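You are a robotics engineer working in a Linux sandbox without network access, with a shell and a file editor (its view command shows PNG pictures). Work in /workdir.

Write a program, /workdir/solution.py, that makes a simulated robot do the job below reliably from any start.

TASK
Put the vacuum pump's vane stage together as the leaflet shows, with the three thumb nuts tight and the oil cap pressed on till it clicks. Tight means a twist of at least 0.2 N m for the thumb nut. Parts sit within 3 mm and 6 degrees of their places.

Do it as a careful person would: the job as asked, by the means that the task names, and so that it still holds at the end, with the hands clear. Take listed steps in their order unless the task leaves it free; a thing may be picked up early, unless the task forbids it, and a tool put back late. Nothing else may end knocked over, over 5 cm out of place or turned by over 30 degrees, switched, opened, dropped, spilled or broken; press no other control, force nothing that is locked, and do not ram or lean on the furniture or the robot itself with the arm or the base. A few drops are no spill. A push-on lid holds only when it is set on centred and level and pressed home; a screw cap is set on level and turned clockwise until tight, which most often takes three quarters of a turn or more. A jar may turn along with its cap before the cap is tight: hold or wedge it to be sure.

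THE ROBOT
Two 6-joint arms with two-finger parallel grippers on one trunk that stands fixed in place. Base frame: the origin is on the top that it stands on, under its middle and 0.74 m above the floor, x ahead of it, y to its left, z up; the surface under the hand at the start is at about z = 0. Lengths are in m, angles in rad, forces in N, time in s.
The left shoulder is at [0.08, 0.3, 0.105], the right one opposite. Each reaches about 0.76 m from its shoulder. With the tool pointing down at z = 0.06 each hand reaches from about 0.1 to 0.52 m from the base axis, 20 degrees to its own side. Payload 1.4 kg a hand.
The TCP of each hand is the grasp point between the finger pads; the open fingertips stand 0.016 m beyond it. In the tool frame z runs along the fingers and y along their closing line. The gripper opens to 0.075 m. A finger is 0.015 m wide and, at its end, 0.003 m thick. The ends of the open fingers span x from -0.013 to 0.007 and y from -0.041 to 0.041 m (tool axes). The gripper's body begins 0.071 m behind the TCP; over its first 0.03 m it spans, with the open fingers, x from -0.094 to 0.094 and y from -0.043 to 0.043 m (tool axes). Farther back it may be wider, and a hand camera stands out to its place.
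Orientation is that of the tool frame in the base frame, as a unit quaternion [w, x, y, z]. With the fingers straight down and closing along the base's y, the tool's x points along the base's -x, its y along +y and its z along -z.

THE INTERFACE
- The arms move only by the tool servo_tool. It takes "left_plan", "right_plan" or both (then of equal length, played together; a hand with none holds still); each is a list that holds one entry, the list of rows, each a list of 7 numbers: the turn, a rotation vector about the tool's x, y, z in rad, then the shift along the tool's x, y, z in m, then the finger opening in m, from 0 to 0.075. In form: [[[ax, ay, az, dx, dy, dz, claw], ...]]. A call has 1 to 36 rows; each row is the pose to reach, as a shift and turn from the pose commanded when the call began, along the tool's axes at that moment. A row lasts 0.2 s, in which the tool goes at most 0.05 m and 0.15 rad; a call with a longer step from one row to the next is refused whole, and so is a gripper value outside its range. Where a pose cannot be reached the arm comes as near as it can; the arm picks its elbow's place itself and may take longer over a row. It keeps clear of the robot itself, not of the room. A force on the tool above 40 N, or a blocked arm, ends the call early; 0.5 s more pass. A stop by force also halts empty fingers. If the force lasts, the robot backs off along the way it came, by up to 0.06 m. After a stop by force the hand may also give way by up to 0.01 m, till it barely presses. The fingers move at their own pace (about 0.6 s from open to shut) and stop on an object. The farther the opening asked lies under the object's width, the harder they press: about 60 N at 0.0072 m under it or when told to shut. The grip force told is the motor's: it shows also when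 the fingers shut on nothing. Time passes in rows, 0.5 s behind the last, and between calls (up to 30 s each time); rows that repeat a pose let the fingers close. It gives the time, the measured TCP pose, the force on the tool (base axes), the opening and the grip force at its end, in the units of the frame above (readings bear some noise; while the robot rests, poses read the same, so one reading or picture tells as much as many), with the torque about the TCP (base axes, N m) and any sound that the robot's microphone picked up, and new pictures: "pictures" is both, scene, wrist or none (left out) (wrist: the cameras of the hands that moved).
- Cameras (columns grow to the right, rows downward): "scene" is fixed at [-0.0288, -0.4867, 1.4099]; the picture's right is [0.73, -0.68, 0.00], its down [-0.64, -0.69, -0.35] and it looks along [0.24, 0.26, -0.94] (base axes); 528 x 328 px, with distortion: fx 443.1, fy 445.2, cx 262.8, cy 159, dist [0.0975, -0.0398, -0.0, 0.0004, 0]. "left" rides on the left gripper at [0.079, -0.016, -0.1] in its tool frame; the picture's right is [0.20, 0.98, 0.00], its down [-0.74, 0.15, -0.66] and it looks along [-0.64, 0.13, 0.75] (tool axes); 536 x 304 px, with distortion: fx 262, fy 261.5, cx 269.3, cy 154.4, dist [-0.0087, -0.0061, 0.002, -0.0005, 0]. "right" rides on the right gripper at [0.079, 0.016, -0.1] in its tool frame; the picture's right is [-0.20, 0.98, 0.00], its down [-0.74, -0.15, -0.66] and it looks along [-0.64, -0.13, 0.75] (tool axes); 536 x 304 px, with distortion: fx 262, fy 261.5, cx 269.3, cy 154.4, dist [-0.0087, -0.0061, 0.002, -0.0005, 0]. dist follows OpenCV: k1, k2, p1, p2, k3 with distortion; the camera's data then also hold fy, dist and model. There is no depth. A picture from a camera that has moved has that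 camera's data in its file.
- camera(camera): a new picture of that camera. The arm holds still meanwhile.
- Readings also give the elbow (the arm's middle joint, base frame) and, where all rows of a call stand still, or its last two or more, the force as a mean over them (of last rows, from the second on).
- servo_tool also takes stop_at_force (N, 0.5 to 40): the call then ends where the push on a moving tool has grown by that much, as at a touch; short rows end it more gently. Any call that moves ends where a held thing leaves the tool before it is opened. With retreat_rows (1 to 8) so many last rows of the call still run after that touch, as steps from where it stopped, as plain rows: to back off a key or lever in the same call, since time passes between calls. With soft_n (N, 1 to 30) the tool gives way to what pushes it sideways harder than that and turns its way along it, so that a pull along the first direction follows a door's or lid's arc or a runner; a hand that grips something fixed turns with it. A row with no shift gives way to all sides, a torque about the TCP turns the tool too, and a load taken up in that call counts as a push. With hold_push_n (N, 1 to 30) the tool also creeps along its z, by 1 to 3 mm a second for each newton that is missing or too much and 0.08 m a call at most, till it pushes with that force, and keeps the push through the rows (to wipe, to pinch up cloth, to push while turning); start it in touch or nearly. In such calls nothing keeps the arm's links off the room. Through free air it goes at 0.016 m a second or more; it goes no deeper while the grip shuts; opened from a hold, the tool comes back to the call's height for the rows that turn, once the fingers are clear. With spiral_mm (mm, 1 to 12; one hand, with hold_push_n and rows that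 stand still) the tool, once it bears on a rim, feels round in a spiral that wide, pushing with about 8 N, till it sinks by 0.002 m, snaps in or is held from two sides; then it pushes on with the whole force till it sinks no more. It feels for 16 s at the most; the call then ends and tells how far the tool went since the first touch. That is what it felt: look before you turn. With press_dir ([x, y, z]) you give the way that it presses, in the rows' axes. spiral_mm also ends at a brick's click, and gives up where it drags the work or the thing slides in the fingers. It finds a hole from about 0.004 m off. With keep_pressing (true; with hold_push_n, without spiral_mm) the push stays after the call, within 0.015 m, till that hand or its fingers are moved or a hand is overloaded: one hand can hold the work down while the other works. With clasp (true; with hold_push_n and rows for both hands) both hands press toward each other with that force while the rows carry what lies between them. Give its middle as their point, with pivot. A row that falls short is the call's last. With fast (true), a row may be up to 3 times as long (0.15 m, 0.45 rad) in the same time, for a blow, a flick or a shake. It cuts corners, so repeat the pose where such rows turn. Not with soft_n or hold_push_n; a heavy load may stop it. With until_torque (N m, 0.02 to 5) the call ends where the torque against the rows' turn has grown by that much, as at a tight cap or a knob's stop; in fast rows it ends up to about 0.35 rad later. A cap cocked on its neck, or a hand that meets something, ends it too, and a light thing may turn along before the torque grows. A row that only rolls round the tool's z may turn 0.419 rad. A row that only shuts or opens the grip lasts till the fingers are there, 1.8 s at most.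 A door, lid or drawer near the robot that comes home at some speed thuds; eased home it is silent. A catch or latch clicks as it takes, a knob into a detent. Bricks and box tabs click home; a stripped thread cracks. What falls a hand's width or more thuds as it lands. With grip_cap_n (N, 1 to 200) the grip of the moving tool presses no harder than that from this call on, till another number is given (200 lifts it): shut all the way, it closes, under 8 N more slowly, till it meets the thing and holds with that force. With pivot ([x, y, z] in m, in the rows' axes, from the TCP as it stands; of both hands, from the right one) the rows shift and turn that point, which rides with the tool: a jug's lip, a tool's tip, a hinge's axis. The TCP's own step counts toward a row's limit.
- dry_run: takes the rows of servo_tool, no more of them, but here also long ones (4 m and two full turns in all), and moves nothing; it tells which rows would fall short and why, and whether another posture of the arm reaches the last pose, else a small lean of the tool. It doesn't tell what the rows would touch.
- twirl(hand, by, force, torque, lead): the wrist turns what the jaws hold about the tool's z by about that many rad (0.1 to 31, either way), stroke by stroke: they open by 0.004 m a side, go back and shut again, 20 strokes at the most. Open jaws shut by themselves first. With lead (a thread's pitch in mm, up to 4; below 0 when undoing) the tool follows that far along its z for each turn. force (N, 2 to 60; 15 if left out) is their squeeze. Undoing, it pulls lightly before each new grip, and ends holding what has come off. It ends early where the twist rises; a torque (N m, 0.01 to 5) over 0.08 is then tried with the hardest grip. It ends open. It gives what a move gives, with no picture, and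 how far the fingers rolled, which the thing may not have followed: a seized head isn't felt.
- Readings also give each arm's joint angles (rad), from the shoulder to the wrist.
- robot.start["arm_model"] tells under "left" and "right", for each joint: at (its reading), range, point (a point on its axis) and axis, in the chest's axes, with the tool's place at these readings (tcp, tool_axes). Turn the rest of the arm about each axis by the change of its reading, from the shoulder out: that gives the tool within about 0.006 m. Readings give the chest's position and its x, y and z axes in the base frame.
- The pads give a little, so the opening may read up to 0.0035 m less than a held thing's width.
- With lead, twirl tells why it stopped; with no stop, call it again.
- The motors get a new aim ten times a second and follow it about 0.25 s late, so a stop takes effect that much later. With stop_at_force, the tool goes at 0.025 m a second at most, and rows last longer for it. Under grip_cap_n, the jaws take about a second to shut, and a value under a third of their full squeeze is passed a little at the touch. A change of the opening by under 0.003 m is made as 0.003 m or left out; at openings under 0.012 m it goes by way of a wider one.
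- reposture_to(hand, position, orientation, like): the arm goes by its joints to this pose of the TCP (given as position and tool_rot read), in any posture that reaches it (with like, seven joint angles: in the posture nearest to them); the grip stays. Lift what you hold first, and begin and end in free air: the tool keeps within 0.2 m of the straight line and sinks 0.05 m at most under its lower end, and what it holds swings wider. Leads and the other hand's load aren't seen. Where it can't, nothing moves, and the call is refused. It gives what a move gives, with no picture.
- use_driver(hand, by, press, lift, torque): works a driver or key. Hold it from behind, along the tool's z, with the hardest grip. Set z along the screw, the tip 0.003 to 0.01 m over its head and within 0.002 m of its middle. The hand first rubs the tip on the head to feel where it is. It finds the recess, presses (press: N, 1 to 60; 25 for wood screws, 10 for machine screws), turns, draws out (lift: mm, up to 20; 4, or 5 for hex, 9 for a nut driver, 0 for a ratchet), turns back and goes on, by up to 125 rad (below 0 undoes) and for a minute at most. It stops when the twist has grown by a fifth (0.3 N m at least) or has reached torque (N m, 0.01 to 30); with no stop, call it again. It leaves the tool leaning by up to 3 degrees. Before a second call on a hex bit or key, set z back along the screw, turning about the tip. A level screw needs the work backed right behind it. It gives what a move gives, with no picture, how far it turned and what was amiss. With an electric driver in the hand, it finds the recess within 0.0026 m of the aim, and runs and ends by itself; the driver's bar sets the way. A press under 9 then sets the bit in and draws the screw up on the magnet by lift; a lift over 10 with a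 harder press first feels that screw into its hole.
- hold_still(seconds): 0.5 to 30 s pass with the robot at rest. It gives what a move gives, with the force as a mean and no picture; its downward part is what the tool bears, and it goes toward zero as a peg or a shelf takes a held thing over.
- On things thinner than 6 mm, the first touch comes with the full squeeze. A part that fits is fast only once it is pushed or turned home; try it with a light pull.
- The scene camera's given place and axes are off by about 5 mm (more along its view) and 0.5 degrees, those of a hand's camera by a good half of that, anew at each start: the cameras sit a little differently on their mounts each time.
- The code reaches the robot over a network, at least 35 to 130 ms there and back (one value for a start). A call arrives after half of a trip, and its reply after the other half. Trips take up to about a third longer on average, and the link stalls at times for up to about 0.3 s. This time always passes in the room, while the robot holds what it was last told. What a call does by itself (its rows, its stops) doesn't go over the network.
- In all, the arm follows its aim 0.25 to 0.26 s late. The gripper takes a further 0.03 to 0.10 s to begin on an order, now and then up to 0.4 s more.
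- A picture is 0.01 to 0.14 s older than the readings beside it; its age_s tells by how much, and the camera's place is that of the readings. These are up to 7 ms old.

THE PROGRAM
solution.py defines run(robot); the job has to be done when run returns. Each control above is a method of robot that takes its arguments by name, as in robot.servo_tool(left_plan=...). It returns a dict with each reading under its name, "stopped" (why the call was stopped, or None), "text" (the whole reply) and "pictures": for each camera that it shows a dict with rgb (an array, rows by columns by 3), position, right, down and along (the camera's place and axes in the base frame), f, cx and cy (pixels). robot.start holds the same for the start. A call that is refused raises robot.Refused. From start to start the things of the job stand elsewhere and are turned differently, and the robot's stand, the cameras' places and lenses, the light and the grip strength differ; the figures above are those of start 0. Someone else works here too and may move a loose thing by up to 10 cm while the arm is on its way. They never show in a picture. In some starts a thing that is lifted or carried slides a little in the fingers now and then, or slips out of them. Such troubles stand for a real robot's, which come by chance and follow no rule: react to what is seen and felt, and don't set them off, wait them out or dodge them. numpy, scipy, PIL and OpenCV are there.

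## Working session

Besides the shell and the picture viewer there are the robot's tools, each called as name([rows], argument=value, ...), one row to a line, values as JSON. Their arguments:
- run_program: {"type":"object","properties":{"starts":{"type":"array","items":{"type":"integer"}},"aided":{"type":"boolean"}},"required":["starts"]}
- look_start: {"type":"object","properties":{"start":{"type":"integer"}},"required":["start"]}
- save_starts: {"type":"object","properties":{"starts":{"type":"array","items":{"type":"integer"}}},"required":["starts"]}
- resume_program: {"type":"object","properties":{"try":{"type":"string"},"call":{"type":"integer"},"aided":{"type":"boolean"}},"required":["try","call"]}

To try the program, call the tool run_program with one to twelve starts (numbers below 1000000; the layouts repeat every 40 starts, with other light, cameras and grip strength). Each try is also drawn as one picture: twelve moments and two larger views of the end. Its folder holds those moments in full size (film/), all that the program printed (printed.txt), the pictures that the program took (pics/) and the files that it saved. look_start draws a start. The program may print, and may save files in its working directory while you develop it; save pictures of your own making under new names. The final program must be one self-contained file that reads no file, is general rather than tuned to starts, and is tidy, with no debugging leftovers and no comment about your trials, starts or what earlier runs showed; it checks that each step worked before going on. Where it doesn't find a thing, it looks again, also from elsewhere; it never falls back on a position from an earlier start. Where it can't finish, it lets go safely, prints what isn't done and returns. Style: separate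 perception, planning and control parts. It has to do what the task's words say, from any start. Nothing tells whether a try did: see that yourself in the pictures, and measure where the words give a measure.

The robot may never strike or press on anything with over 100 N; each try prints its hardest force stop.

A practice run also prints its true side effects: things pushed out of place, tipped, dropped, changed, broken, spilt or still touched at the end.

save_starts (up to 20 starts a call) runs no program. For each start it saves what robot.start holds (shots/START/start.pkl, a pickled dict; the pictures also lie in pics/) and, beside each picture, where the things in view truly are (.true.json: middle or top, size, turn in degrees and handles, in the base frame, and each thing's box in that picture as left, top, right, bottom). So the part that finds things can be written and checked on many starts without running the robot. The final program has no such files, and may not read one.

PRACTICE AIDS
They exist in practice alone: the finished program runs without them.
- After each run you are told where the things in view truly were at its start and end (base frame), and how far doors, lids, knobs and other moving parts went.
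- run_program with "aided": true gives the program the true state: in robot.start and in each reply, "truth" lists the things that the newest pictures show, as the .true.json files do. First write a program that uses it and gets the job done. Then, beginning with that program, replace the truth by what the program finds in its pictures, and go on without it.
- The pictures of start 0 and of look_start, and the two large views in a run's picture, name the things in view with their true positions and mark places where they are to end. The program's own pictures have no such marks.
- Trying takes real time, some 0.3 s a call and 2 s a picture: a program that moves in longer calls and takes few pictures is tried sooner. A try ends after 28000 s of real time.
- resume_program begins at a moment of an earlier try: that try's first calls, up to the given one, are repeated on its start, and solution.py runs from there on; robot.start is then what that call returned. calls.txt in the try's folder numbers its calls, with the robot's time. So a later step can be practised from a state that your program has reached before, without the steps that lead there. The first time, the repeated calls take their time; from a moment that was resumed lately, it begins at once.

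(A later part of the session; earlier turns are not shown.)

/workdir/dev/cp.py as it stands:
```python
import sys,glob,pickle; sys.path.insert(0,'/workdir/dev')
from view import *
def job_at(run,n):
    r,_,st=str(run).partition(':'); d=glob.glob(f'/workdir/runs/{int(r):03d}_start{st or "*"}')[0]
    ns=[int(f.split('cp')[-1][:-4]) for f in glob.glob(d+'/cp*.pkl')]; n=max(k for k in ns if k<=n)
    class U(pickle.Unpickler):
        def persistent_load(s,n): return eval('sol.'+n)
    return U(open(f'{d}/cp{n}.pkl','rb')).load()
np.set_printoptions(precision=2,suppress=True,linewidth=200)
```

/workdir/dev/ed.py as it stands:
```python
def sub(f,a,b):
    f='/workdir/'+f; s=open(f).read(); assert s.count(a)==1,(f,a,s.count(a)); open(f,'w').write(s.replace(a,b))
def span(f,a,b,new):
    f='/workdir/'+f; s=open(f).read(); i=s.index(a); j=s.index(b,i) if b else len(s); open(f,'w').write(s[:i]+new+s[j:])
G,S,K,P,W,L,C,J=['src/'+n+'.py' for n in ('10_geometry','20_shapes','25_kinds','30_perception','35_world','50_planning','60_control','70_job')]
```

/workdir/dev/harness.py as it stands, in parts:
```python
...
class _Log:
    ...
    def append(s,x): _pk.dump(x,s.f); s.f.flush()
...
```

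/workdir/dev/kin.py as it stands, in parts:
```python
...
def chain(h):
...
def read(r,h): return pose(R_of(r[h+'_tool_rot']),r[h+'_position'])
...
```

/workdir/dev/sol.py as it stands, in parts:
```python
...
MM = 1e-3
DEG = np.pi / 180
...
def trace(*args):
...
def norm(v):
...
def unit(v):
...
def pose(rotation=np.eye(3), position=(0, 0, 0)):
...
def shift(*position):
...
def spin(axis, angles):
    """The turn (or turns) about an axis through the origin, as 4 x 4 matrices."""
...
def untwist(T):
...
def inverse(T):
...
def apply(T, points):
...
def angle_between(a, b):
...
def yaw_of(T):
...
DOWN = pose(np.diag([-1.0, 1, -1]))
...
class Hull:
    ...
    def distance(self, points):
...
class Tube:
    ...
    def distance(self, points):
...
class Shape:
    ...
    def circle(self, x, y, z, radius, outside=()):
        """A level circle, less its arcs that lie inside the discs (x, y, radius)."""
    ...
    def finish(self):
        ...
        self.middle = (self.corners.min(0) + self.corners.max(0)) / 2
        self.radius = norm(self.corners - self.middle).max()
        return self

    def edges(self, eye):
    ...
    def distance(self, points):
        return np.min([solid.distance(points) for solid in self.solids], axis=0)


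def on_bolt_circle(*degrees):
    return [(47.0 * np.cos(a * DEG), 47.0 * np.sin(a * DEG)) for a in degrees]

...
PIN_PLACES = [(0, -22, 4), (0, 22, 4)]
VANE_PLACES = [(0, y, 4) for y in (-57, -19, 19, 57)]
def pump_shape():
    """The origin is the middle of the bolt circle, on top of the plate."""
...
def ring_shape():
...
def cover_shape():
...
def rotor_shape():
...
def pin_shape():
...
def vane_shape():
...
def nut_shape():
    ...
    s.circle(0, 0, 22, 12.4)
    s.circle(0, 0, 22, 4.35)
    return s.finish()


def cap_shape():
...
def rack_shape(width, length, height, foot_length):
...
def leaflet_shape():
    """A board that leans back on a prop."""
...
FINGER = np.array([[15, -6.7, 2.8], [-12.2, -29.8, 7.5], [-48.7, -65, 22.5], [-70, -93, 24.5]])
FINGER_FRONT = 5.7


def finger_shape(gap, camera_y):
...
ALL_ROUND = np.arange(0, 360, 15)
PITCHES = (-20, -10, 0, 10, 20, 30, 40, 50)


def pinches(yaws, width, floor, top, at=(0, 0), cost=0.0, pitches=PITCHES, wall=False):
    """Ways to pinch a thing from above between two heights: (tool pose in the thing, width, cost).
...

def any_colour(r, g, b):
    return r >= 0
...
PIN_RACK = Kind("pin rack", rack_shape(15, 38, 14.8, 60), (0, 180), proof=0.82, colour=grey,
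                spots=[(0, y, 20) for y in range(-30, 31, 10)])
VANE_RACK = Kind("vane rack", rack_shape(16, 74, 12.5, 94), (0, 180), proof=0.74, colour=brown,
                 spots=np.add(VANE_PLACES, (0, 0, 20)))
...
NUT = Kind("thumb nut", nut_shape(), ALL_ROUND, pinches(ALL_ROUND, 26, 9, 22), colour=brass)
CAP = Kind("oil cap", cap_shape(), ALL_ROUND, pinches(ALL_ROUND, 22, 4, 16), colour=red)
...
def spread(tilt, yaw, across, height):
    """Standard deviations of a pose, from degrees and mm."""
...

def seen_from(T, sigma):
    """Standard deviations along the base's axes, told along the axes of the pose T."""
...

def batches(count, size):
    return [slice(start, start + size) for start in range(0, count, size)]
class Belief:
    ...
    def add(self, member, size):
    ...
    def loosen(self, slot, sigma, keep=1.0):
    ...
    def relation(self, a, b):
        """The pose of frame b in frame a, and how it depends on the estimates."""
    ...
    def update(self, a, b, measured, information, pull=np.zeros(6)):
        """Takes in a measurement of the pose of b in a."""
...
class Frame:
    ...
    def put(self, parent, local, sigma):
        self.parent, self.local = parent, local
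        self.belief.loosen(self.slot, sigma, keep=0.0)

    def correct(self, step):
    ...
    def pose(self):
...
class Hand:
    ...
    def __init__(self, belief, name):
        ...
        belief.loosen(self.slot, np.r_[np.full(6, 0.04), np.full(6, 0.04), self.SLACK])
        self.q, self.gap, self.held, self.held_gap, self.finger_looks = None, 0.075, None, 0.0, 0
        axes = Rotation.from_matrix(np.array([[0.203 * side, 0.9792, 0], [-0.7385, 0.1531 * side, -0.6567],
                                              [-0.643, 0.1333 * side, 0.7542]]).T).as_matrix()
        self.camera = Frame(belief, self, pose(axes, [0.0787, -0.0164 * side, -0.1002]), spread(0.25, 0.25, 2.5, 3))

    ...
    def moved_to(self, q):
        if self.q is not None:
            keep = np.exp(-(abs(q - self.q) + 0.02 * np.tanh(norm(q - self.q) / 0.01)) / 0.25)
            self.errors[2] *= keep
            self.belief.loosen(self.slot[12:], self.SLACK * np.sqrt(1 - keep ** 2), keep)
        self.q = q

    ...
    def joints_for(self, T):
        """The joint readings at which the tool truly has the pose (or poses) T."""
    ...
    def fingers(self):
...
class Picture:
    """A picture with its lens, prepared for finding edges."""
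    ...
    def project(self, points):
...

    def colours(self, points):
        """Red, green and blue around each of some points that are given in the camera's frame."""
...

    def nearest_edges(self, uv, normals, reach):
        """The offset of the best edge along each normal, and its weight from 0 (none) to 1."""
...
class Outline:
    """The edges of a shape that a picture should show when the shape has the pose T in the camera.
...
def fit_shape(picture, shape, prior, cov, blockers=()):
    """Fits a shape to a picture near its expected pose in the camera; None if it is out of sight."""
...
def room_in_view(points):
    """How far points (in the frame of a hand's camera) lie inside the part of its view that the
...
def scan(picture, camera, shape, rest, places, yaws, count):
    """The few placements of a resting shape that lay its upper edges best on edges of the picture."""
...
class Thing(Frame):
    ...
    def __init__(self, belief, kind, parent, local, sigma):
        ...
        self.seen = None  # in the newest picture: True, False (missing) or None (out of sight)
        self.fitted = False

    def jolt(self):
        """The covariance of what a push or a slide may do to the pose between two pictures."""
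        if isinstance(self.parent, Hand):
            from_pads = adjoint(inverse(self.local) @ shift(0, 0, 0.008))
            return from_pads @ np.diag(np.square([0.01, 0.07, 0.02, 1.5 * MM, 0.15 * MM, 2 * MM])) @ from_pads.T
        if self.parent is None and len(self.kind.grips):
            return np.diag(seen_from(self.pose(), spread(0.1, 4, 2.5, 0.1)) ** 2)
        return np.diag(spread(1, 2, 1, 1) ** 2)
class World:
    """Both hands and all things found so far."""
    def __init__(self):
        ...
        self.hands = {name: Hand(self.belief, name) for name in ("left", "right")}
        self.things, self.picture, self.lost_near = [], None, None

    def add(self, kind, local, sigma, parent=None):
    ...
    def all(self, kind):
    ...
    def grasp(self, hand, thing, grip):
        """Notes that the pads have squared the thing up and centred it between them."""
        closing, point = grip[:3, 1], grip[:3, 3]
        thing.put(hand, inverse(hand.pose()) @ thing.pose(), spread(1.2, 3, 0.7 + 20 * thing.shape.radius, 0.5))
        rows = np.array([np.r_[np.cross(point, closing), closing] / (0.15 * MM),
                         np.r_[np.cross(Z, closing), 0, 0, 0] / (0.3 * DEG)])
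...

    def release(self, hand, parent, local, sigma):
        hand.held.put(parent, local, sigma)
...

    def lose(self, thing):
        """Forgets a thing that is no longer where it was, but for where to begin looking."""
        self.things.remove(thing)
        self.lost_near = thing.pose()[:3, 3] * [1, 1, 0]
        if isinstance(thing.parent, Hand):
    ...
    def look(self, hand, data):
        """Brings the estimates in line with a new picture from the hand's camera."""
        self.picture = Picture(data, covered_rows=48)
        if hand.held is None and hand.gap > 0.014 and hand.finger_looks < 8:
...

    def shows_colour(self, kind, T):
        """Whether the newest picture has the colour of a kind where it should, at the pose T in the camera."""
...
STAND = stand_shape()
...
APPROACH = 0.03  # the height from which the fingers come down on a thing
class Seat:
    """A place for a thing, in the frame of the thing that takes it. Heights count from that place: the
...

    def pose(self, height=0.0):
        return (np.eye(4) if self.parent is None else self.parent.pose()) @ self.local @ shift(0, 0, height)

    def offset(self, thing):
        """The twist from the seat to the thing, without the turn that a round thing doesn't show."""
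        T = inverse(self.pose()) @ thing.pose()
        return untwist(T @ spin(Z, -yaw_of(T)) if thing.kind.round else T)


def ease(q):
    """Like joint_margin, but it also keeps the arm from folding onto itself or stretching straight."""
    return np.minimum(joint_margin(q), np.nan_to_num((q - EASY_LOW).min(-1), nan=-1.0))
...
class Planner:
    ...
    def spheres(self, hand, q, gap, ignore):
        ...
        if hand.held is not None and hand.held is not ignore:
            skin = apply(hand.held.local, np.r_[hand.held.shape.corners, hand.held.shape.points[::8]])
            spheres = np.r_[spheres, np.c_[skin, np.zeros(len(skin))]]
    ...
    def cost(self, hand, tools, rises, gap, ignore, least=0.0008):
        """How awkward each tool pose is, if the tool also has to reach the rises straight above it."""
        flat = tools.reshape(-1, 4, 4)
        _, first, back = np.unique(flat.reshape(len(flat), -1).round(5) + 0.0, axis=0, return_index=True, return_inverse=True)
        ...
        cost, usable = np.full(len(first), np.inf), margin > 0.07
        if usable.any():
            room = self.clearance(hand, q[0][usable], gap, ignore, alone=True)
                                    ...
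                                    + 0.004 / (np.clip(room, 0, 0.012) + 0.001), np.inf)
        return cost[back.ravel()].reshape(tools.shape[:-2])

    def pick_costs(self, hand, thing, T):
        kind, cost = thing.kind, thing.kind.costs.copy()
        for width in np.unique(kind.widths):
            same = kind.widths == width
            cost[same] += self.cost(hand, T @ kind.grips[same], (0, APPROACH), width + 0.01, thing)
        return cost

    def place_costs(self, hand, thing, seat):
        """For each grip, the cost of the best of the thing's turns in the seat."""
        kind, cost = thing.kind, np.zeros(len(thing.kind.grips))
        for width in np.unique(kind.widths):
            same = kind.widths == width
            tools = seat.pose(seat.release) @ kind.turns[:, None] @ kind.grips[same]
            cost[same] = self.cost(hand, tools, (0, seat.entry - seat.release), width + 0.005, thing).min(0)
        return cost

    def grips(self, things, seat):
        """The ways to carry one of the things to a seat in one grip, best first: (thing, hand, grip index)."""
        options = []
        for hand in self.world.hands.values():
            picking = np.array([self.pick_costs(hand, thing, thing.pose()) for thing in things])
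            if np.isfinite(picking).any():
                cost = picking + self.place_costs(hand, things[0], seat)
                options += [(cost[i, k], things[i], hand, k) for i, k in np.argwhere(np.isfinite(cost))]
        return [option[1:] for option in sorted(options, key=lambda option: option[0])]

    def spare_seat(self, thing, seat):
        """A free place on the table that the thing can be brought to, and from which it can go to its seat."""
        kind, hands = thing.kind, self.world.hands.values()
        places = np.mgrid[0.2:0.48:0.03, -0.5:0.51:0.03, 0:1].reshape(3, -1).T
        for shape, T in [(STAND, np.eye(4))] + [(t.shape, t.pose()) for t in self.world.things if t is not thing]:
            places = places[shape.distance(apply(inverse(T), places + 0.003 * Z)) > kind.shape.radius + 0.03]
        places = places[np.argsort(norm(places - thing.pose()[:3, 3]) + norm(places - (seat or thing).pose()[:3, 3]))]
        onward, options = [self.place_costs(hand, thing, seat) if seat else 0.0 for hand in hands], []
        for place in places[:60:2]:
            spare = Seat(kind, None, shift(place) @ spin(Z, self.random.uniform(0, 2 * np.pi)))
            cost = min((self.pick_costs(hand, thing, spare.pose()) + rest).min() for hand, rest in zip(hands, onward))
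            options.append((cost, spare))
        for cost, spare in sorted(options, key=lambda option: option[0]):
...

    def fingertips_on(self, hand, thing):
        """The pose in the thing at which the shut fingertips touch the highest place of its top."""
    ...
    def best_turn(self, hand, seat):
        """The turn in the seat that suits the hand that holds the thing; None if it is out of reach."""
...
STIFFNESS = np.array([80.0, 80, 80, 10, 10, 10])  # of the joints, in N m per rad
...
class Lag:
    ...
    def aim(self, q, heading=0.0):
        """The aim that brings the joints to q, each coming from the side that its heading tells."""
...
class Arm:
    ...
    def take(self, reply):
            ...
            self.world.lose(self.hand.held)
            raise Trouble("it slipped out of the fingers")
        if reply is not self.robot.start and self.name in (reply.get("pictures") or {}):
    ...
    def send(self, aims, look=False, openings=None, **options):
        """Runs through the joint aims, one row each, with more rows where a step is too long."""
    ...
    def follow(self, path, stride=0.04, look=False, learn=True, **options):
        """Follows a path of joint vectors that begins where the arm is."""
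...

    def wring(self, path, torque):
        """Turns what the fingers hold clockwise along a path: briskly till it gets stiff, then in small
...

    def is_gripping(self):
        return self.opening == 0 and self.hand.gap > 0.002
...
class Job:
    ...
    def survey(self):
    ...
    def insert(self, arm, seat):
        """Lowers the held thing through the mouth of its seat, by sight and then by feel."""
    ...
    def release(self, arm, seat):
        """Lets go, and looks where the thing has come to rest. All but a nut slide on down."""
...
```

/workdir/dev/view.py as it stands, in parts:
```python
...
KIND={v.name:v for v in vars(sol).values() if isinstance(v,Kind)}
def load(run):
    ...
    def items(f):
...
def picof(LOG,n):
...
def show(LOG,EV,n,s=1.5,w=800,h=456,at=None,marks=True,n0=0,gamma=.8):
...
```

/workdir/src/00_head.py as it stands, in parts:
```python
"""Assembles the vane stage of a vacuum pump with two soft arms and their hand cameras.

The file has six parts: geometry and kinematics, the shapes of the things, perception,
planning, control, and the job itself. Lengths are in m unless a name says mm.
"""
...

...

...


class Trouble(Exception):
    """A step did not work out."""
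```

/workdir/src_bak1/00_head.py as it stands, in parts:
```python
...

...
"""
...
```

```bash
cd /workdir; cat dev/view.py dev/tr; dev/tr 26:34 0 40 | cut -c1-160 | grep -v -e 'servo_tool' -e reposture | head -30; grep -c . runs/026_start34/trace.txt; grep found runs/026_start34/trace.txt
```

```text
import sys,pickle; sys.path.insert(0,'/workdir/dev'); sys.path.insert(0,'/workdir/tmp')
from sol import *
import sol
from mont import mont
KIND={v.name:v for v in vars(sol).values() if isinstance(v,Kind)}
def load(run):
    import glob
    r,_,st=str(run).partition(':')
    import os
    d=glob.glob(f'/workdir/runs/{int(r):03d}_start{st or "*"}')[0]
    if os.path.exists(d+'/log.pkl'): return pickle.load(open(d+'/log.pkl','rb'))
    def items(f):
        f=open(f,'rb'); out=[]
        while True:
            try: out.append(pickle.load(f))
            except Exception: return out
    LOG=items(d+'/calls.pkl'); LOG[0][1]['n0']=int(open(d+'/n0').read()) if os.path.exists(d+'/n0') else 0
    return LOG,items(d+'/events.pkl')
def picof(LOG,n):
    off=getattr(LOG,'off',0); P=LOG[n][2]['pictures']; h=[k for k in P if k!='scene'][0]; return P[h],h
def blockers(e):
    return [((KIND[n].shape if n else finger_shape(e['gap'],-.0164 if e['hand']=='left' else .0164)),P) for n,P in e['blockers']]
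def show(LOG,EV,n,s=1.5,w=800,h=456,at=None,marks=True,n0=0,gamma=.8):
    p,hand=picof(LOG,n-n0); pic=Picture(p,48); c=np.array([268,152.])
    E=[e for e in EV if e['ev']=='sight' and e['n']==n]
    if at is not None:
        c=pic.project(apply(inverse(Hand(Belief(),hand).camera.local),np.array([[0,0,at]])))[0]
    M=np.array([[-s,0,w/2+c[0]*s],[0,-s,h/2+c[1]*s]],float)
    im=cv2.warpAffine((255*(p['rgb'][:,:,::-1]/255.)**gamma).astype(np.uint8),M,(w,h),flags=cv2.INTER_LANCZOS4)
    for e in E if marks else []:
        o=Outline(pic,KIND[e['name']].shape,e['fit'],blockers(e))
        col=(0,0,255) if e['support']<.45 else (0,255,255) if e['held'] else (0,200,0)
        for u in o.at(e['fit'])[0]@M[:,:2].T+M[:,2]: cv2.circle(im,(int(u[0]*4),int(u[1]*4)),3,col,-1,cv2.LINE_AA,2)
    cv2.putText(im,str(n),(4,16),0,.55,(255,0,255),2); return im
if __name__=='__main__':
    import argparse
    a=argparse.ArgumentParser(); a.add_argument('run'); a.add_argument('ns',nargs='+',type=int); a.add_argument('-s',type=float,default=1.2); a.add_argument('-z',type=float); a.add_argument('-c',type=int,default=3); a.add_argument('-n',action='store_true'); a.add_argument('-W',type=int); a.add_argument('-H',type=int)
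    a=a.parse_args(); LOG,EV=load(a.run); n0=LOG[0][1].get('n0',0)
    w,h=(int(536*a.s),int(304*a.s)) if a.z is None else (a.W or 520,a.H or 420)
    mont([show(LOG,EV,n,a.s,w,h,None if a.z is None else a.z*MM,not a.n,n0) for n in a.ns],a.c,1,'/workdir/tmp/a.png')
#!/bin/bash
# usage: tr run[:start] [from] [to] [v|m]
r=${1%%:*}; s=${1#*:}; [ "$s" = "$1" ] && s='*'
f=$(ls -d /workdir/runs/$(printf %03d $r)_start$s | head -1)/trace.txt
awk -F'[][]' -v a=${2:-0} -v b=${3:-99999} '/^\[[0-9]+\]/{n=$2} n>=a&&n<=b' $f | if [ "$4" = v ]; then cat; elif [ "$4" = m ]; then grep -v "     see "; else grep -v -e "     see " -e "servo_tool.*\]  $" -e reposture; fi | cut -c1-${COLS:-200}
[6] found leaflet 0.9705892604860656 220.0 [ 573.73 -431.09] 6.088812639010029
[6] found pin rack 0.9276395947322057 186.0 [378.84   2.96] 0.18729685159973117
[6] found rotor 0.8988179360252369 284.0 [ 103.16 -168.19] 9.647309531334075
[8] found stator ring 0.8195857248578087 730.0 [ 351.53 -111.06] 152.17263156474434
[8] found thumb nut 0.9033800322647146 68.0 [ 144.84 -285.52] -5.265246906077614e-07
[10] found pump base 0.8425343297141535 893.7743146499242 [ 299.38 -309.58] -2.079022167474366
[10] found thumb nut 0.8666721959605911 108.0 [ 194.95 -345.14] -8.584047627671188e-06
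[10] found oil cap 0.7856552466305533 94.0 [ 431.39 -267.15] -1.1173114476142102e-05
[14] found end cover 0.7742382799661298 546.0 [ 342.02 -503.06] 99.71521958502662
[17] found thumb nut 0.8885419582433363 138.0 [  51.96 -483.29] -6.054503935089429e-06
160
[6] found leaflet 0.9705892604860656 220.0 [ 573.73 -431.09] 6.088812639010029
[6] found pin rack 0.9276395947322057 186.0 [378.84   2.96] 0.18729685159973117
[6] found rotor 0.8988179360252369 284.0 [ 103.16 -168.19] 9.647309531334075
[8] found stator ring 0.8195857248578087 730.0 [ 351.53 -111.06] 152.17263156474434
[8] found thumb nut 0.9033800322647146 68.0 [ 144.84 -285.52] -5.265246906077614e-07
[10] found pump base 0.8425343297141535 893.7743146499242 [ 299.38 -309.58] -2.079022167474366
[10] found thumb nut 0.8666721959605911 108.0 [ 194.95 -345.14] -8.584047627671188e-06
[10] found oil cap 0.7856552466305533 94.0 [ 431.39 -267.15] -1.1173114476142102e-05
[14] found end cover 0.7742382799661298 546.0 [ 342.02 -503.06] 99.71521958502662
[17] found thumb nut 0.8885419582433363 138.0 [  51.96 -483.29] -6.054503935089429e-06
    raise Trouble("found no " + ", no ".join(kind.name for kind in kinds))
<run_path>.Trouble: found no vane rack
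```

```bash
cd /workdir; cat > tmp/b3.py <<'E'
import sys; sys.path.insert(0,'/workdir/dev')
from cp import *
LOG,EV=load('26:34')
class Replay:
    class Refused(Exception): pass
    def __init__(s): s.start=LOG[0][2]; s.n=0
    def __getattr__(s,name):
        def call(**k):
            s.n+=1; assert LOG[s.n][0]==name; 
            if s.n>40: raise SystemExit
            return LOG[s.n][2]
        return call
r=Replay(); job=Job(r)
old=World.is_convincing
def conv(self,kind,fit):
    ok=old(self,kind,fit)
    if kind is VANE_RACK:
        h=[h for h in self.hands.values() if h.name in LOG[r.n][2]['pictures']][0]
        T=h.camera.pose()@fit.T
        if norm(T[:2,3]-[.23,-.54])<.05: print(r.n,ok,T[:3,3]*1e3,round(yaw_of(T)/DEG),round(fit.support,2),fit.length,Outline(self.picture,kind.shape,fit.T).length,kind.colour(*self.picture.colours(apply(fit.T,kind.spots))),np.mean(room_in_view(apply(fit.T,kind.shape.corners)) > -0.008))
    return ok
World.is_convincing=conv
job.survey()
E
python tmp/b3.py; python - <<'E'
import sys; sys.path.insert(0,'/workdir/dev')
from cp import *
LOG,EV=load('26:34'); print([n for n,l in enumerate(LOG) if n and l[2].get('pictures')])
E
```

```text
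14 False [ 220.58 -546.23    4.85] 177 0.91 308.0 310.0 [ True False False False] 0.875
17 False [ 221.32 -550.97    5.18] -1 0.9 330.0 328.0 [False False False  True] 1.0
38 False [ 228.46 -542.15    2.19] 1 0.89 298.0 298.0 [False False False False] 1.0
[2, 4, 6, 8, 10, 12, 14, 17, 20, 22, 24, 26, 30, 32, 34, 38, 40, 42, 44, 46, 50, 52, 54, 56, 58, 60, 62, 66, 69]
```

```bash
cd /workdir; python dev/view.py 26:34 14 17 38 -s 1.1 -c 2 -n; python - <<'E'
import sys; sys.path.insert(0,'/workdir/dev')
from cp import *
import glob
for d in sorted(glob.glob('/workdir/runs/026_start*')):
    LOG,EV=load('26:'+d.split('start')[-1]); 
    p=picof(LOG,2)[0]['rgb'].reshape(-1,3); m=np.median(p[:536*200],0); print(d[-7:],m,(m[0]/m[1]).round(2),(m[1]/m[2]).round(2))
E
```

```text
_start1 [147. 148. 147.] 0.99 1.01
start12 [123. 123. 113.] 1.0 1.09
start14 [127. 125. 118.] 1.02 1.06
start23 [161. 164. 161.] 0.98 1.02
start27 [122. 129. 121.] 0.95 1.07
_start3 [130. 133. 128.] 0.98 1.04
start34 [170. 170. 166.] 1.0 1.02
start39 [171. 168. 161.] 1.02 1.04
_start7 [131. 136. 134.] 0.96 1.01
_start8 [154. 162. 156.] 0.95 1.04
```

View /workdir/tmp/a.png

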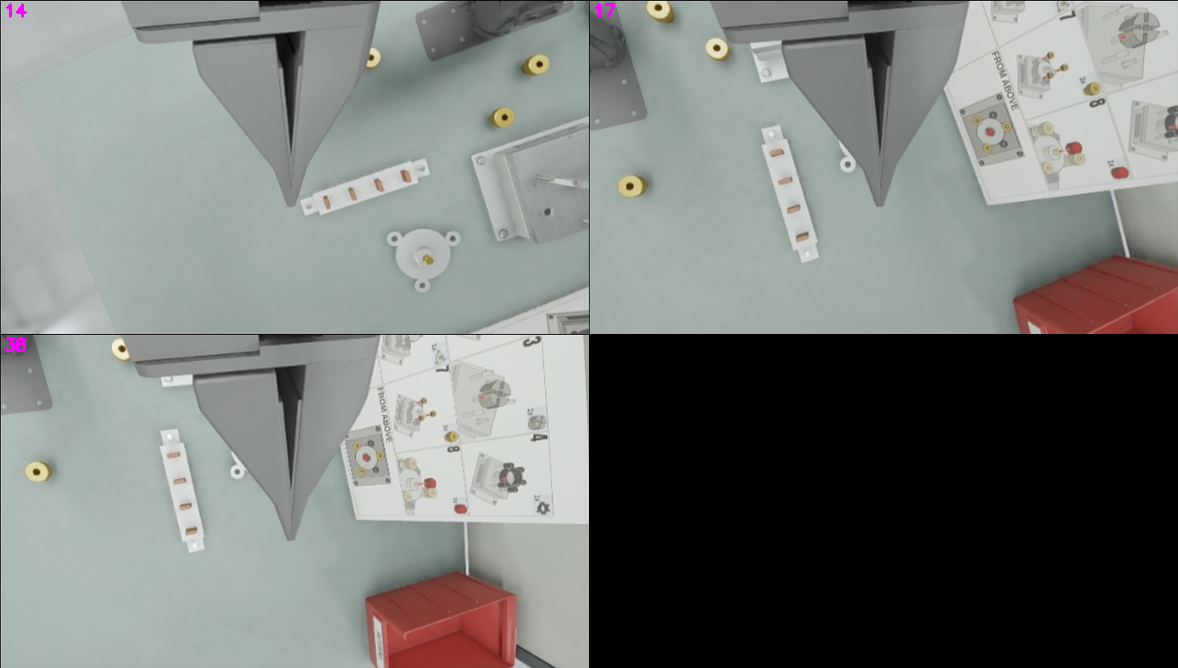

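```bash
cd /workdir; cat > tmp/col.py <<'E'
import sys; sys.path.insert(0,'/workdir/dev')
from cp import *
import glob
def cols(pic,pts,b):
    u,v=np.clip(pic.project(pts)+.5,0,pic.size-1).astype(int).T
    return cv2.GaussianBlur(pic.rgb,(0,0),b)[v,u].T
for d in sorted(glob.glob('/workdir/runs/026_start*')):
    LOG,EV=load('26:'+d.split('start')[-1]); out={}
    for e in EV:
        if e['ev']!='sight' or e['support']<.7 or e['held']: continue
        k=KIND[e['name']]
        if k is VANE_RACK and e['n']<90: sp=np.add(VANE_PLACES,(0,0,20))*MM
        elif k in (NUT,CAP) and e['n']<300: sp=k.shape.middle+.6*(k.shape.corners[-16:]-k.shape.middle)
        elif k is PIN_RACK and e['n']<90: sp=k.spots
        else: continue
        pic=Picture(picof(LOG,e['n'])[0],48); P=apply(e['fit'],sp)
        if (room_in_view(P)<0).any(): continue
        r,g,b=cols(pic,P,1.0)
        out.setdefault(k.name,[]).append(np.median(r/g) if k in(VANE_RACK,CAP) else (r/g).max() if k is PIN_RACK else np.median(g/b))
    print(d[-7:],{k:(len(v),round(float(min(v)),2),round(float(max(v)),2)) for k,v in out.items()})
    del LOG,EV
E
python tmp/col.py
```

```text
_start1 {'pin rack': (8, 1.01, 1.01), 'thumb nut': (10, 1.2, 2.24), 'oil cap': (2, 1.68, 2.83), 'vane rack': (9, 1.33, 1.69)}
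start12 {'thumb nut': (19, 1.6, 3.6), 'pin rack': (5, 1.07, 1.09), 'vane rack': (10, 1.4, 1.92)}
start14 {'thumb nut': (42, 1.07, 3.01), 'vane rack': (9, 1.81, 1.84), 'pin rack': (2, 1.07, 1.08), 'oil cap': (2, 2.7, 2.76)}
start23 {'thumb nut': (27, 1.05, 2.54), 'oil cap': (4, 1.39, 2.76), 'vane rack': (7, 1.59, 1.71), 'pin rack': (7, 1.0, 1.05)}
start27 {'thumb nut': (21, 1.18, 3.22), 'oil cap': (1, 1.71, 1.71), 'pin rack': (1, 0.99, 0.99)}
_start3 {'pin rack': (3, 1.03, 1.04), 'thumb nut': (25, 1.23, 3.28), 'oil cap': (6, 1.74, 2.22), 'vane rack': (13, 1.73, 1.78)}
start34 {'thumb nut': (14, 1.18, 1.97), 'pin rack': (6, 0.98, 1.01), 'oil cap': (2, 2.13, 2.16)}
start39 {'thumb nut': (34, 1.18, 2.97), 'vane rack': (11, 1.43, 1.87), 'pin rack': (6, 1.0, 1.05), 'oil cap': (4, 1.86, 2.1)}
_start7 {'thumb nut': (21, 1.49, 3.23), 'pin rack': (6, 1.02, 1.04), 'oil cap': (1, 1.75, 1.75), 'vane rack': (1, 1.81, 1.81)}
_start8 {'thumb nut': (39, 1.1, 3.02), 'vane rack': (15, 1.56, 1.68), 'pin rack': (8, 1.02, 1.03)}
```

```bash
cd /workdir; rm -rf src_bak2; cp -r src src_bak2; cd dev; cat > e8.py <<'E'
from ed import *
# ---------------- kinds
span(K,'def any_colour','',open('/dev/null').read()+'''def slanted_pinches(yaws, width, floor, depth):
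    """Pinches that suit a thing both standing and lying, and so can turn it from one to the other. The
    fingertips reach down its axis to the floor, and past the axis by the depth."""
    found = []
    for yaw, pitch in itertools.product(np.asarray(yaws) * DEG, SLANTS):
        tool, side = spin(Y, -pitch * DEG) @ DOWN, np.sign(pitch)
        x, _, z = apply(tool, FINGER_TIP).T
        found.append((spin(Z, yaw) @ shift(side * (depth * MM - max(side * x)), 0, floor * MM - min(z)) @ tool, width * MM, 3.0))
    return found


def from_below(grips, height):
    """The same grips from the other end of a thing."""
    return [(shift(0, 0, height * MM) @ spin(X, np.pi) @ tool, width, cost + 1) for tool, width, cost in grips]


def any_colour(r, g, b):
    return r >= 0


def brass(r, g, b):
    return (g > 1.18 * b) & (r > g) & (g > 0.7 * r)


def red(r, g, b):
    return r > 1.3 * g


def brown(r, g, b):
    return r > 1.18 * g


def no_brown(r, g, b):
    return ~brown(r, g, b).any(-1, keepdims=True)


class Kind:
    """A kind of thing.
    turns: the turns about its axis that change nothing. Each of them repeats the given grips.
    falls: the tilts and rolls in which it may lie after a fall; reversible: its two ends are alike.
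    crowns: the places on top where to press it. weight: in kg.
    proof, colour, spots: what a find must show: a share of its outline, and a colour at some spots."""

    def __init__(self, name, shape, turns=(0,), grips=(), falls=(), reversible=False, crowns=((0, 0),), weight=0.0,
                 proof=0.7, colour=any_colour, spots=None):
        self.name, self.shape, self.reversible, self.weight = name, shape, reversible, weight
        self.turns, self.round = spin(Z, np.asarray(turns) * DEG), len(turns) > 4
        self.grips = np.array([turn @ tool for turn in self.turns for tool, _, _ in grips])
        self.widths, self.costs = (np.tile([grip[k] for grip in grips], len(turns)) for k in (1, 2))
        self.rests = [self.resting(tilt * DEG, roll * DEG) for tilt, roll in [(0, 0), *falls]]
        self.crowns = np.array([(x * MM, y * MM, shape.corners[:, 2].max()) for x, y in crowns])
        around = shape.middle + 0.4 * shape.radius * np.array(list(itertools.product((-1, 0, 1), repeat=3)))
        self.proof, self.colour, self.spots = proof, colour, around if spots is None else np.array(spots) * MM

    def resting(self, tilt, roll):
        """Its pose on a level top."""
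        T = spin(X, tilt) @ spin(Z, roll) @ shift(-self.shape.middle * Z)
        return shift(0, 0, -self.shape.lowest(T)) @ T

    def yaws(self, rest):
        """The yaws in which it looks different when it rests so. A reversible thing lies top toward the robot."""
        if abs(rest[2, 2]) < 0.99:
            return -np.arange(0, np.pi if self.reversible else 2 * np.pi, 3.5 * MM / self.shape.radius)
        return np.zeros(1) if self.round else np.arange(0, 2 * np.pi / len(self.turns), 4.5 * MM / self.shape.radius)


def both_ends(grips, height):
    return grips + from_below(grips, height)


LEAFLET = Kind("leaflet", leaflet_shape(), proof=0.92)
PUMP = Kind("pump base", pump_shape(), proof=0.75)
PIN_RACK = Kind("pin rack", rack_shape(15, 38, 14.8, 60), (0, 180), proof=0.82, colour=no_brown,
                spots=[(0, y, 20) for y in range(-30, 31, 5)])
VANE_RACK = Kind("vane rack", rack_shape(16, 74, 12.5, 94), (0, 180), proof=0.74, colour=brown,
                 spots=np.add(VANE_PLACES, (0, 0, 20)))
PIN = Kind("dowel pin", pin_shape(), ALL_ROUND, falls=[(90, 0)], reversible=True,
           grips=pinches([0], 8, 19, 34) + both_ends(slanted_pinches([0], 8, 15, 2.9), 34))
ROTOR = Kind("rotor", rotor_shape(), (0, 90, 180, 270), crowns=[(11, 11), (-11, -11)], weight=0.3,
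             grips=pinches((30, 45, 60), 52, 10, 28))
RING = Kind("stator ring", ring_shape(), crowns=[(30, 17), (0, 34), (-34, 0), (0, -34), (30, -17)], weight=0.5, grips=[
    grip for a in (30, 90, 150, 165, 180, 195, 210, 270, 330)
    for grip in pinches((a - 90, a + 90), 11, 15, 28, 32.9 * np.array([np.cos(a * DEG), np.sin(a * DEG)]), wall=True)])
VANE = Kind("vane", vane_shape(), (0, 180), falls=[(90, 0), (90, 90)], reversible=True, colour=brown,
            grips=pinches([0], 5.6, 17, 27) + pinches([90], 15.4, 17, 27, cost=1.5)
            + both_ends(slanted_pinches([0], 5.6, 14.5, 6) + slanted_pinches([90], 15.4, 14.5, 1.8), 27))
COVER = Kind("end cover", cover_shape(), (0, 120, 240), weight=0.13, grips=pinches(range(0, 120, 15), 27.5, 11, 23))
NUT = Kind("thumb nut", nut_shape(), ALL_ROUND, falls=[(90, 0), (68.3, 0), (180, 0)], colour=brass,
           grips=pinches([0], 26, 9, 22) + slanted_pinches([0], 26, 9, 8)
           + from_below(pinches([0], 26, 2, 11) + slanted_pinches([0], 26, 2, 8), 22))
CAP = Kind("oil cap", cap_shape(), ALL_ROUND, falls=[(90, 0), (180, 0)], colour=red,
           grips=both_ends(pinches([0], 22, 4, 16) + slanted_pinches([0], 22, 4, 7), 16))
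NUT_STEP = 5 * DEG
NUT_SWEEPS = [np.array([grip[0] for grip in pinches(np.arange(720, 0, -NUT_STEP / DEG), 26, 9, 22, pitches=[pitch])])
              for pitch in (15, 25, 5, 35)]
NUT_OPENING = 0.042
FINGERTIPS = np.array([grip[0] for grip in pinches(ALL_ROUND, 0, 0, 0, pitches=(0, 10, 20, 30))])
CONTENTS = {PIN_RACK: (PIN, PIN_PLACES), VANE_RACK: (VANE, VANE_PLACES)}
''')
sub(K,'PITCHES = (-20, -10, 0, 10, 20, 30, 40, 50)\n','PITCHES = (-20, -10, 0, 10, 20, 30, 40, 50)\nSLANTS = (-90, -70, -55, -45, -40, 45, 50, 60, 70, 80, 90)\n')
# ---------------- shapes
sub(S,'FINGER_FRONT = 5.7\n','FINGER_FRONT = 5.7\nFINGER_TIP = np.array([(x, 0, FINGER[0, 0]) for x in (FINGER_FRONT, FINGER[0, 1])]) * MM\n')
sub(S,'''        return np.min([solid.distance(points) for solid in self.solids], axis=0)
''','''        return np.min([solid.distance(points) for solid in self.solids], axis=0)

    def lowest(self, T):
        return apply(T, self.corners)[:, 2].min()
''')
sub(S,'''        self.radius = norm(self.corners - self.middle).max()
''','''        self.radius = norm(self.corners - self.middle).max()
        self.skin = np.r_[self.corners, self.points[::8]]
''')
sub(S,'''    s.circle(0, 0, 22, 4.35)
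''','''    s.circle(0, 0, 22, 4.35)
    s.circle(0, 0, 0, 4.35)
''')
# ---------------- perception
span(P,'def seen_from','def batches','''def level(T, sigma):
    """The covariance of the pose T, from standard deviations along the base's axes."""
    axes = np.kron(np.eye(2), T[:3, :3])
    return axes.T @ np.diag(np.square(sigma)) @ axes


''')
sub(P,'''        self.belief.loosen(self.slot, sigma, keep=0.0)
''','''        self.belief.loosen(self.slot, 0.0, keep=0.0)
        self.belief.cov[np.ix_(self.slot, self.slot)] = level(self.pose(), sigma)
''')
sub(P,'self.q, self.gap, self.held, self.held_gap, self.finger_looks = None,','self.q, self.gap, self.held, self.held_gap, self.finger_looks = np.zeros(6),')
sub(P,'spread(0.25, 0.25, 2.5, 3))','spread(0.25, 0.25, 2.7, 2.7))')
span(P,'        if self.q is not None:','        self.q = q','''        keep = np.exp(-(abs(q - self.q) + 0.02 * np.tanh(norm(q - self.q) / 0.01)) / 0.25)
        self.errors[2] *= keep
        self.belief.loosen(self.slot[12:], self.SLACK * np.sqrt(1 - keep ** 2), keep)
''')
span(P,'    def colours(self','    def nearest_edges','''    def shows_colour(self, colour, spots):
        """Whether a fair share of some spots, given in the camera's frame, have a colour."""
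        u, v = np.moveaxis(np.clip(self.project(spots) + 0.5, 0, self.size - 1).astype(int), -1, 0)
        return colour(*np.moveaxis(cv2.GaussianBlur(self.rgb, (0, 0), 1.0)[v, u], -1, 0)).mean(-1) > 0.3

''')
# ---------------- world
sub(W,'return np.diag(seen_from(self.pose(), spread(0.1, 4, 2.5, 0.1)) ** 2)','return level(self.pose(), spread(0.1, 4, 2.5, 0.1))')
sub(W,'''        self.fitted = False

''','''        self.fitted = False

    def middle(self):
        return apply(self.pose(), self.shape.middle[None])[0]

''')
sub(W,'self.things, self.picture, self.lost_near = [], None, None','self.things, self.picture, self.viewer = [], None, None\n        self.lost_near, self.picked_from = None, {}')
sub(W,'''        closing, point = grip[:3, 1], grip[:3, 3]
''','''        closing, point = grip[:3, 1], grip[:3, 3]
        self.picked_from[thing.kind] = [thing.pose()]
''')
span(W,'    def release(self','    def lose','''    def release(self, hand, thing, parent, local, sigma):
        """Notes where a thing has been let go, or has slipped out."""
        thing.put(parent, local, sigma)
        hand.held = None
        if thing not in self.things:
            self.things.append(thing)

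''')
sub(W,'self.lost_near = thing.pose()[:3, 3] * [1, 1, 0]','self.lost_near = thing.middle() * [1, 1, 0.2]')
sub(W,'self.picture = Picture(data, covered_rows=48)','self.picture, self.viewer = Picture(data, covered_rows=48), hand')
span(W,'    def shows_colour','','''    # ---- finding things. Once one has been lost, they may lie any way, and on top of others.

    def discover(self, kind):
        """Adds a thing of the kind if the newest picture shows one that isn't known yet."""
        camera, shape = self.viewer.camera.pose(), kind.shape
        blockers, fits = self.blockers(self.viewer), []
        tilt, yaw = (2.5, 3) if self.lost_near is None else (5, 6)
        for T in self.candidates(camera, kind):
            prior = inverse(camera) @ T
            ray = np.r_[0, 0, 0, unit(inverse(prior)[:3, 3])] * 0.012
            cov = level(T, spread(tilt, yaw, 2 + 10 * shape.radius, 0.1)) + np.outer(ray, ray)
            fit = fit_shape(self.picture, shape, prior, cov, blockers)
            if fit is not None and fit.length > 0.4 * Outline(self.picture, shape, fit.T).length:
                fits.append((fit, T))
        fits.sort(key=lambda f: 6 / f[0].length - f[0].support)
        rays = [apply(fit.T, shape.middle[None])[0] for fit, _ in fits]
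        for k, (fit, T) in enumerate(fits):
            beaten = any(angle_between(better, rays[k]) * norm(better) < min(shape.radius, 0.04) for better in rays[:k])
            if not beaten and self.is_convincing(kind, fit) and not self.may_be_known(kind, rays[k]):
                return self.admit(kind, fit, T)
        return None

    def candidates(self, camera, kind):
        """Rough poses at which the newest picture may show a thing of the kind."""
        if kind is LEAFLET:
            places = np.mgrid[0.3:0.75:0.008, -0.7:0.7:0.008, 0:1].reshape(3, -1).T
            return scan(self.picture, camera, kind.shape, kind.rests[0], places, np.arange(-0.6, 0.6, 0.03), 8)
        found, places = list(self.picked_from.get(kind, ())), self.resting_places(camera, kind)
        for rest in kind.rests[:1 if self.lost_near is None else None]:
            middles = apply(inverse(camera), places + apply(rest, kind.shape.middle[None]))
            likely = room_in_view(middles) > 0.005
            if len(kind.grips):
                likely[likely] = self.picture.shows_colour(kind.colour, middles[likely, None] + kind.spots - kind.shape.middle)
            if likely.any():
                found += scan(self.picture, camera, kind.shape, rest, places[likely], kind.yaws(rest), 8)
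        return found

    def resting_places(self, camera, kind):
        """Free places near a camera on which a thing of the kind may rest."""
        table = np.mgrid[-0.15:0.72:0.004, -0.85:0.85:0.004, 0:1].reshape(3, -1).T
        seen = apply(inverse(camera), table)
        table = places = table[(room_in_view(seen) > -0.06) & (norm(seen) < 0.64)]
        for thing in self.things if self.lost_near is not None else ():
            T = thing.pose()
            for solid in thing.shape.solids:
                top = solid.corners[:, 2].max() * Z
                above = solid.distance(apply(inverse(T), table) * [1, 1, 0] + top) < 0.3 * kind.shape.radius
                places = np.r_[places, table[above] + T[2, 3] * Z + top]
        for thing in self.things:
            places = places[thing.shape.distance(apply(inverse(thing.pose()), places + 3 * MM * Z)) > 2 * MM]
        return places

    def is_convincing(self, kind, fit):
        if fit.support < kind.proof or not self.picture.shows_colour(kind.colour, apply(fit.T, kind.spots)):
            return False
        if kind is LEAFLET:
            return fit.length > 200 and np.linalg.eigvalsh(fit.information[3:5, 3:5]).min() > (2 * MM) ** -2
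        return (np.mean(room_in_view(apply(fit.T, kind.shape.corners)) > -0.008) > 0.85
                and fit.length > (0.8 if self.lost_near is None else 0.55) * Outline(self.picture, kind.shape, fit.T).length)

    def may_be_known(self, kind, middle):
        """Whether a known thing of the kind may have its middle there, in the frame of the camera."""
        for thing in self.all(kind):
            T, J = self.belief.relation(self.viewer.camera, thing)
            J, miss = T[:3, :3] @ J[3:], middle - apply(T, kind.shape.middle[None])[0]
            cov = J @ self.belief.cov @ J.T + np.eye(3) * (4 * MM) ** 2 + np.outer(middle, middle) * 0.04 ** 2
            if miss @ np.linalg.solve(cov, miss) < 14:
                return True
        return False

    def admit(self, kind, fit, T):
        """Adds a thing that was fitted near the pose T. It rests on the table unless it touches another."""
        camera = self.viewer.camera
        skin = apply(camera.pose() @ fit.T, kind.shape.skin)
        if self.lost_near is not None and any(t.shape.distance(apply(inverse(t.pose()), skin)).min() < 0.003 for t in self.things):
            thing = self.add(kind, T, spread(10, 10, 50, 5))
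        else:
            yaw = 0.1 if len(kind.yaws(T)) == 1 else 20
            thing = self.add(kind, shift(0, 0, -kind.shape.lowest(T)) @ T, spread(0.05, yaw, 50, 0.2))
        self.belief.update(camera, thing, fit.T, 0.2 * fit.information, 0.2 * fit.pull)
        thing.seen = True
        trace("found", kind.name, round(fit.support, 2), round(fit.length), (thing.middle() / MM).round(1), thing.pose()[:3, 2].round(2), round(yaw_of(thing.pose()) / DEG))
        if kind in CONTENTS:
            content, places = CONTENTS[kind]
            for place in places:
                self.add(content, shift(np.array(place) * MM), spread(0.7, 1, 0.4, 0.2), thing)
        return thing
''')
# ---------------- planning
span(L,'    def pose(self, height','def ease','''    def pose(self, height=0.0):
        return shift(0, 0, height) @ (np.eye(4) if self.parent is None else self.parent.pose()) @ self.local

    def offset(self, thing):
        """The turn and shift from the seat to the thing along the base's axes, less the turn that a round
        thing doesn't show."""
        T = inverse(self.pose()) @ thing.pose()
        return np.kron(np.eye(2), self.pose()[:3, :3]) @ untwist(T @ spin(Z, -yaw_of(T)) if thing.kind.round else T)


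''')
sub(L,'apply(hand.held.local, np.r_[hand.held.shape.corners, hand.held.shape.points[::8]])','apply(hand.held.local, hand.held.shape.skin)')
span(L,'        flat = tools.reshape','        if usable.any','''        q = np.array([hand.joints_for(shift(0, 0, rise) @ tools) for rise in rises])
        margin = ease(q).min(0)
        cost, usable = np.full(margin.shape, np.inf), margin > 0.07
''')
span(L,'        return cost[back.ravel()]','    def fingertips_on','''        return cost

    def grip_costs(self, hand, thing, seat=None):
        """The cost of each grip on a thing, where it is or in a seat. Rows: its turns; columns: its grips."""
        kind, cost = thing.kind, thing.kind.costs / 2
        T, rise, play = (seat.pose(seat.release), seat.entry - seat.release, 0.005) if seat else (thing.pose(), APPROACH, 0.01)
        for width in np.unique(kind.widths):
            same = kind.widths == width
            cost[same] += self.cost(hand, T @ kind.grips[same], (0, rise), width + play, thing)
        return cost.reshape(len(kind.turns), -1)

    def grips(self, things, seat):
        """The ways to carry one of the things to a seat in one grip, best first: (thing, hand, grip index)."""
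        options = []
        for hand in self.world.hands.values():
            picking = np.array([self.grip_costs(hand, thing) for thing in things])
            if np.isfinite(picking).any():
                cost = (picking + self.grip_costs(hand, things[0], seat).min(0)).reshape(len(things), -1)
                options += [(cost[i, k], things[i], hand, k) for i, k in np.argwhere(np.isfinite(cost))]
        return [option[1:] for option in sorted(options, key=lambda option: option[0])]

    def free_places(self, thing, near):
        """Places on the table with room for a thing, in the order of their detour on its way to a point."""
        places = np.mgrid[0.2:0.48:0.03, -0.5:0.51:0.03, 0:1].reshape(3, -1).T
        for shape, T in [(STAND, np.eye(4))] + [(t.shape, t.pose()) for t in self.world.things if t is not thing]:
            places = places[shape.distance(apply(inverse(T), places + 0.003 * Z)) > thing.shape.radius + 0.03]
        return places[np.argsort(norm(places - thing.middle()) + norm(places - near))]

    def spare_seat(self, thing, seat):
        """A free place on the table, standing or lying, that the thing can be brought to and from which it
        gets to its seat with the least fuss."""
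        def holds(where):
            return np.concatenate([self.grip_costs(hand, thing, where).min(0) for hand in self.world.hands.values()])
        kind, held = thing.kind, isinstance(thing.parent, Hand)
        spares = [Seat(kind, None, shift(place) @ spin(Z, self.random.uniform(0, 2 * np.pi)) @ rest)
                  for place in self.free_places(thing, (seat or thing).pose()[:3, 3])[:80:2] for rest in kind.rests[:2]]
        there = np.array([holds(spare) for spare in spares])
        onward, transfer = (there + (holds(seat) if seat else 0)).min(1), (there[:, None] + there).min(2)
        for _ in range(2):
            onward = np.minimum(onward, (transfer + onward).min(1) + 3)
        total = onward + (0 if held else (there + holds(None)).min(1))
        for k in np.argsort(total)[:np.isfinite(total).sum()]:
            if not held or self.best_turn(thing.parent, spares[k]) is not None:
                return spares[k]
        raise Trouble("there is no way to grip it")

''')
# ---------------- control
span(C,'    def wring','    def is_gripping','''    def wring(self, path, torque, briskly):
        """Turns what the fingers hold clockwise along a path: briskly till it gets stiff, then in ever
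        smaller steps till it withstands a torque at rest. Returns the most that it withstood."""
        hand, withstood = self.hand, [0.0]
        if briskly and self.follow(path, learn=False, until_torque=0.35):
            return 0.0
        fine = np.insert(path, range(1, len(path)), (path[1:] + path[:-1]) / 2, axis=0)
        k = norm(fine - hand.q).argmin()
        while withstood[-1] < torque and k < len(fine) - 1:
            k = min(k + 1 + int(14 * (torque - withstood[-1])) * (len(withstood) > 1), len(fine) - 1)
            self.send([self.lag.aim(fine[k], np.clip((fine[k] - fine[k - 1]) / 0.002, -1, 1))] * 3)
            wound_up = yaw_of(hand.chain.tool(hand.q) @ inverse(hand.chain.tool(fine[k]))) * STIFFNESS[5]
            withstood.append(min(self.reply[self.name + "_ft_torque"][2], wound_up + 0.1))
            trace("wring", k, self.reply[self.name + "_ft_torque"][2], round(wound_up, 2))
        return max(withstood)

''')
sub(C,'raise Trouble("it slipped out of the fingers")','raise Slip("it slipped out of the fingers")')
sub('src/00_head.py','''    """A step did not work out."""
''','''    """A step did not work out."""


class Slip(Trouble):
    """A thing has left the fingers."""
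''')
E
python e8.py; cd ..; grep -n "\.height\|standing\|seen_from\|pick_costs\|place_costs\|shows_colour" src/*.py | cut -c1-150
```

```text
src/25_kinds.py:21:    """Pinches that suit a thing both standing and lying, and so can turn it from one to the other. The
src/30_perception.py:180:    def shows_colour(self, colour, spots):
src/35_world.py:165:                likely[likely] = self.picture.shows_colour(kind.colour, middles[likely, None] + kind.spots - kind.shape.middle)
src/35_world.py:186:        if fit.support < kind.proof or not self.picture.shows_colour(kind.colour, apply(fit.T, kind.spots)):
src/50_planning.py:178:        """A free place on the table, standing or lying, that the thing can be brought to and from which it
src/70_job.py:300:            thing.seen = self.world.shows_colour(VANE, inverse(hand.camera.pose()) @ thing.pose())
```

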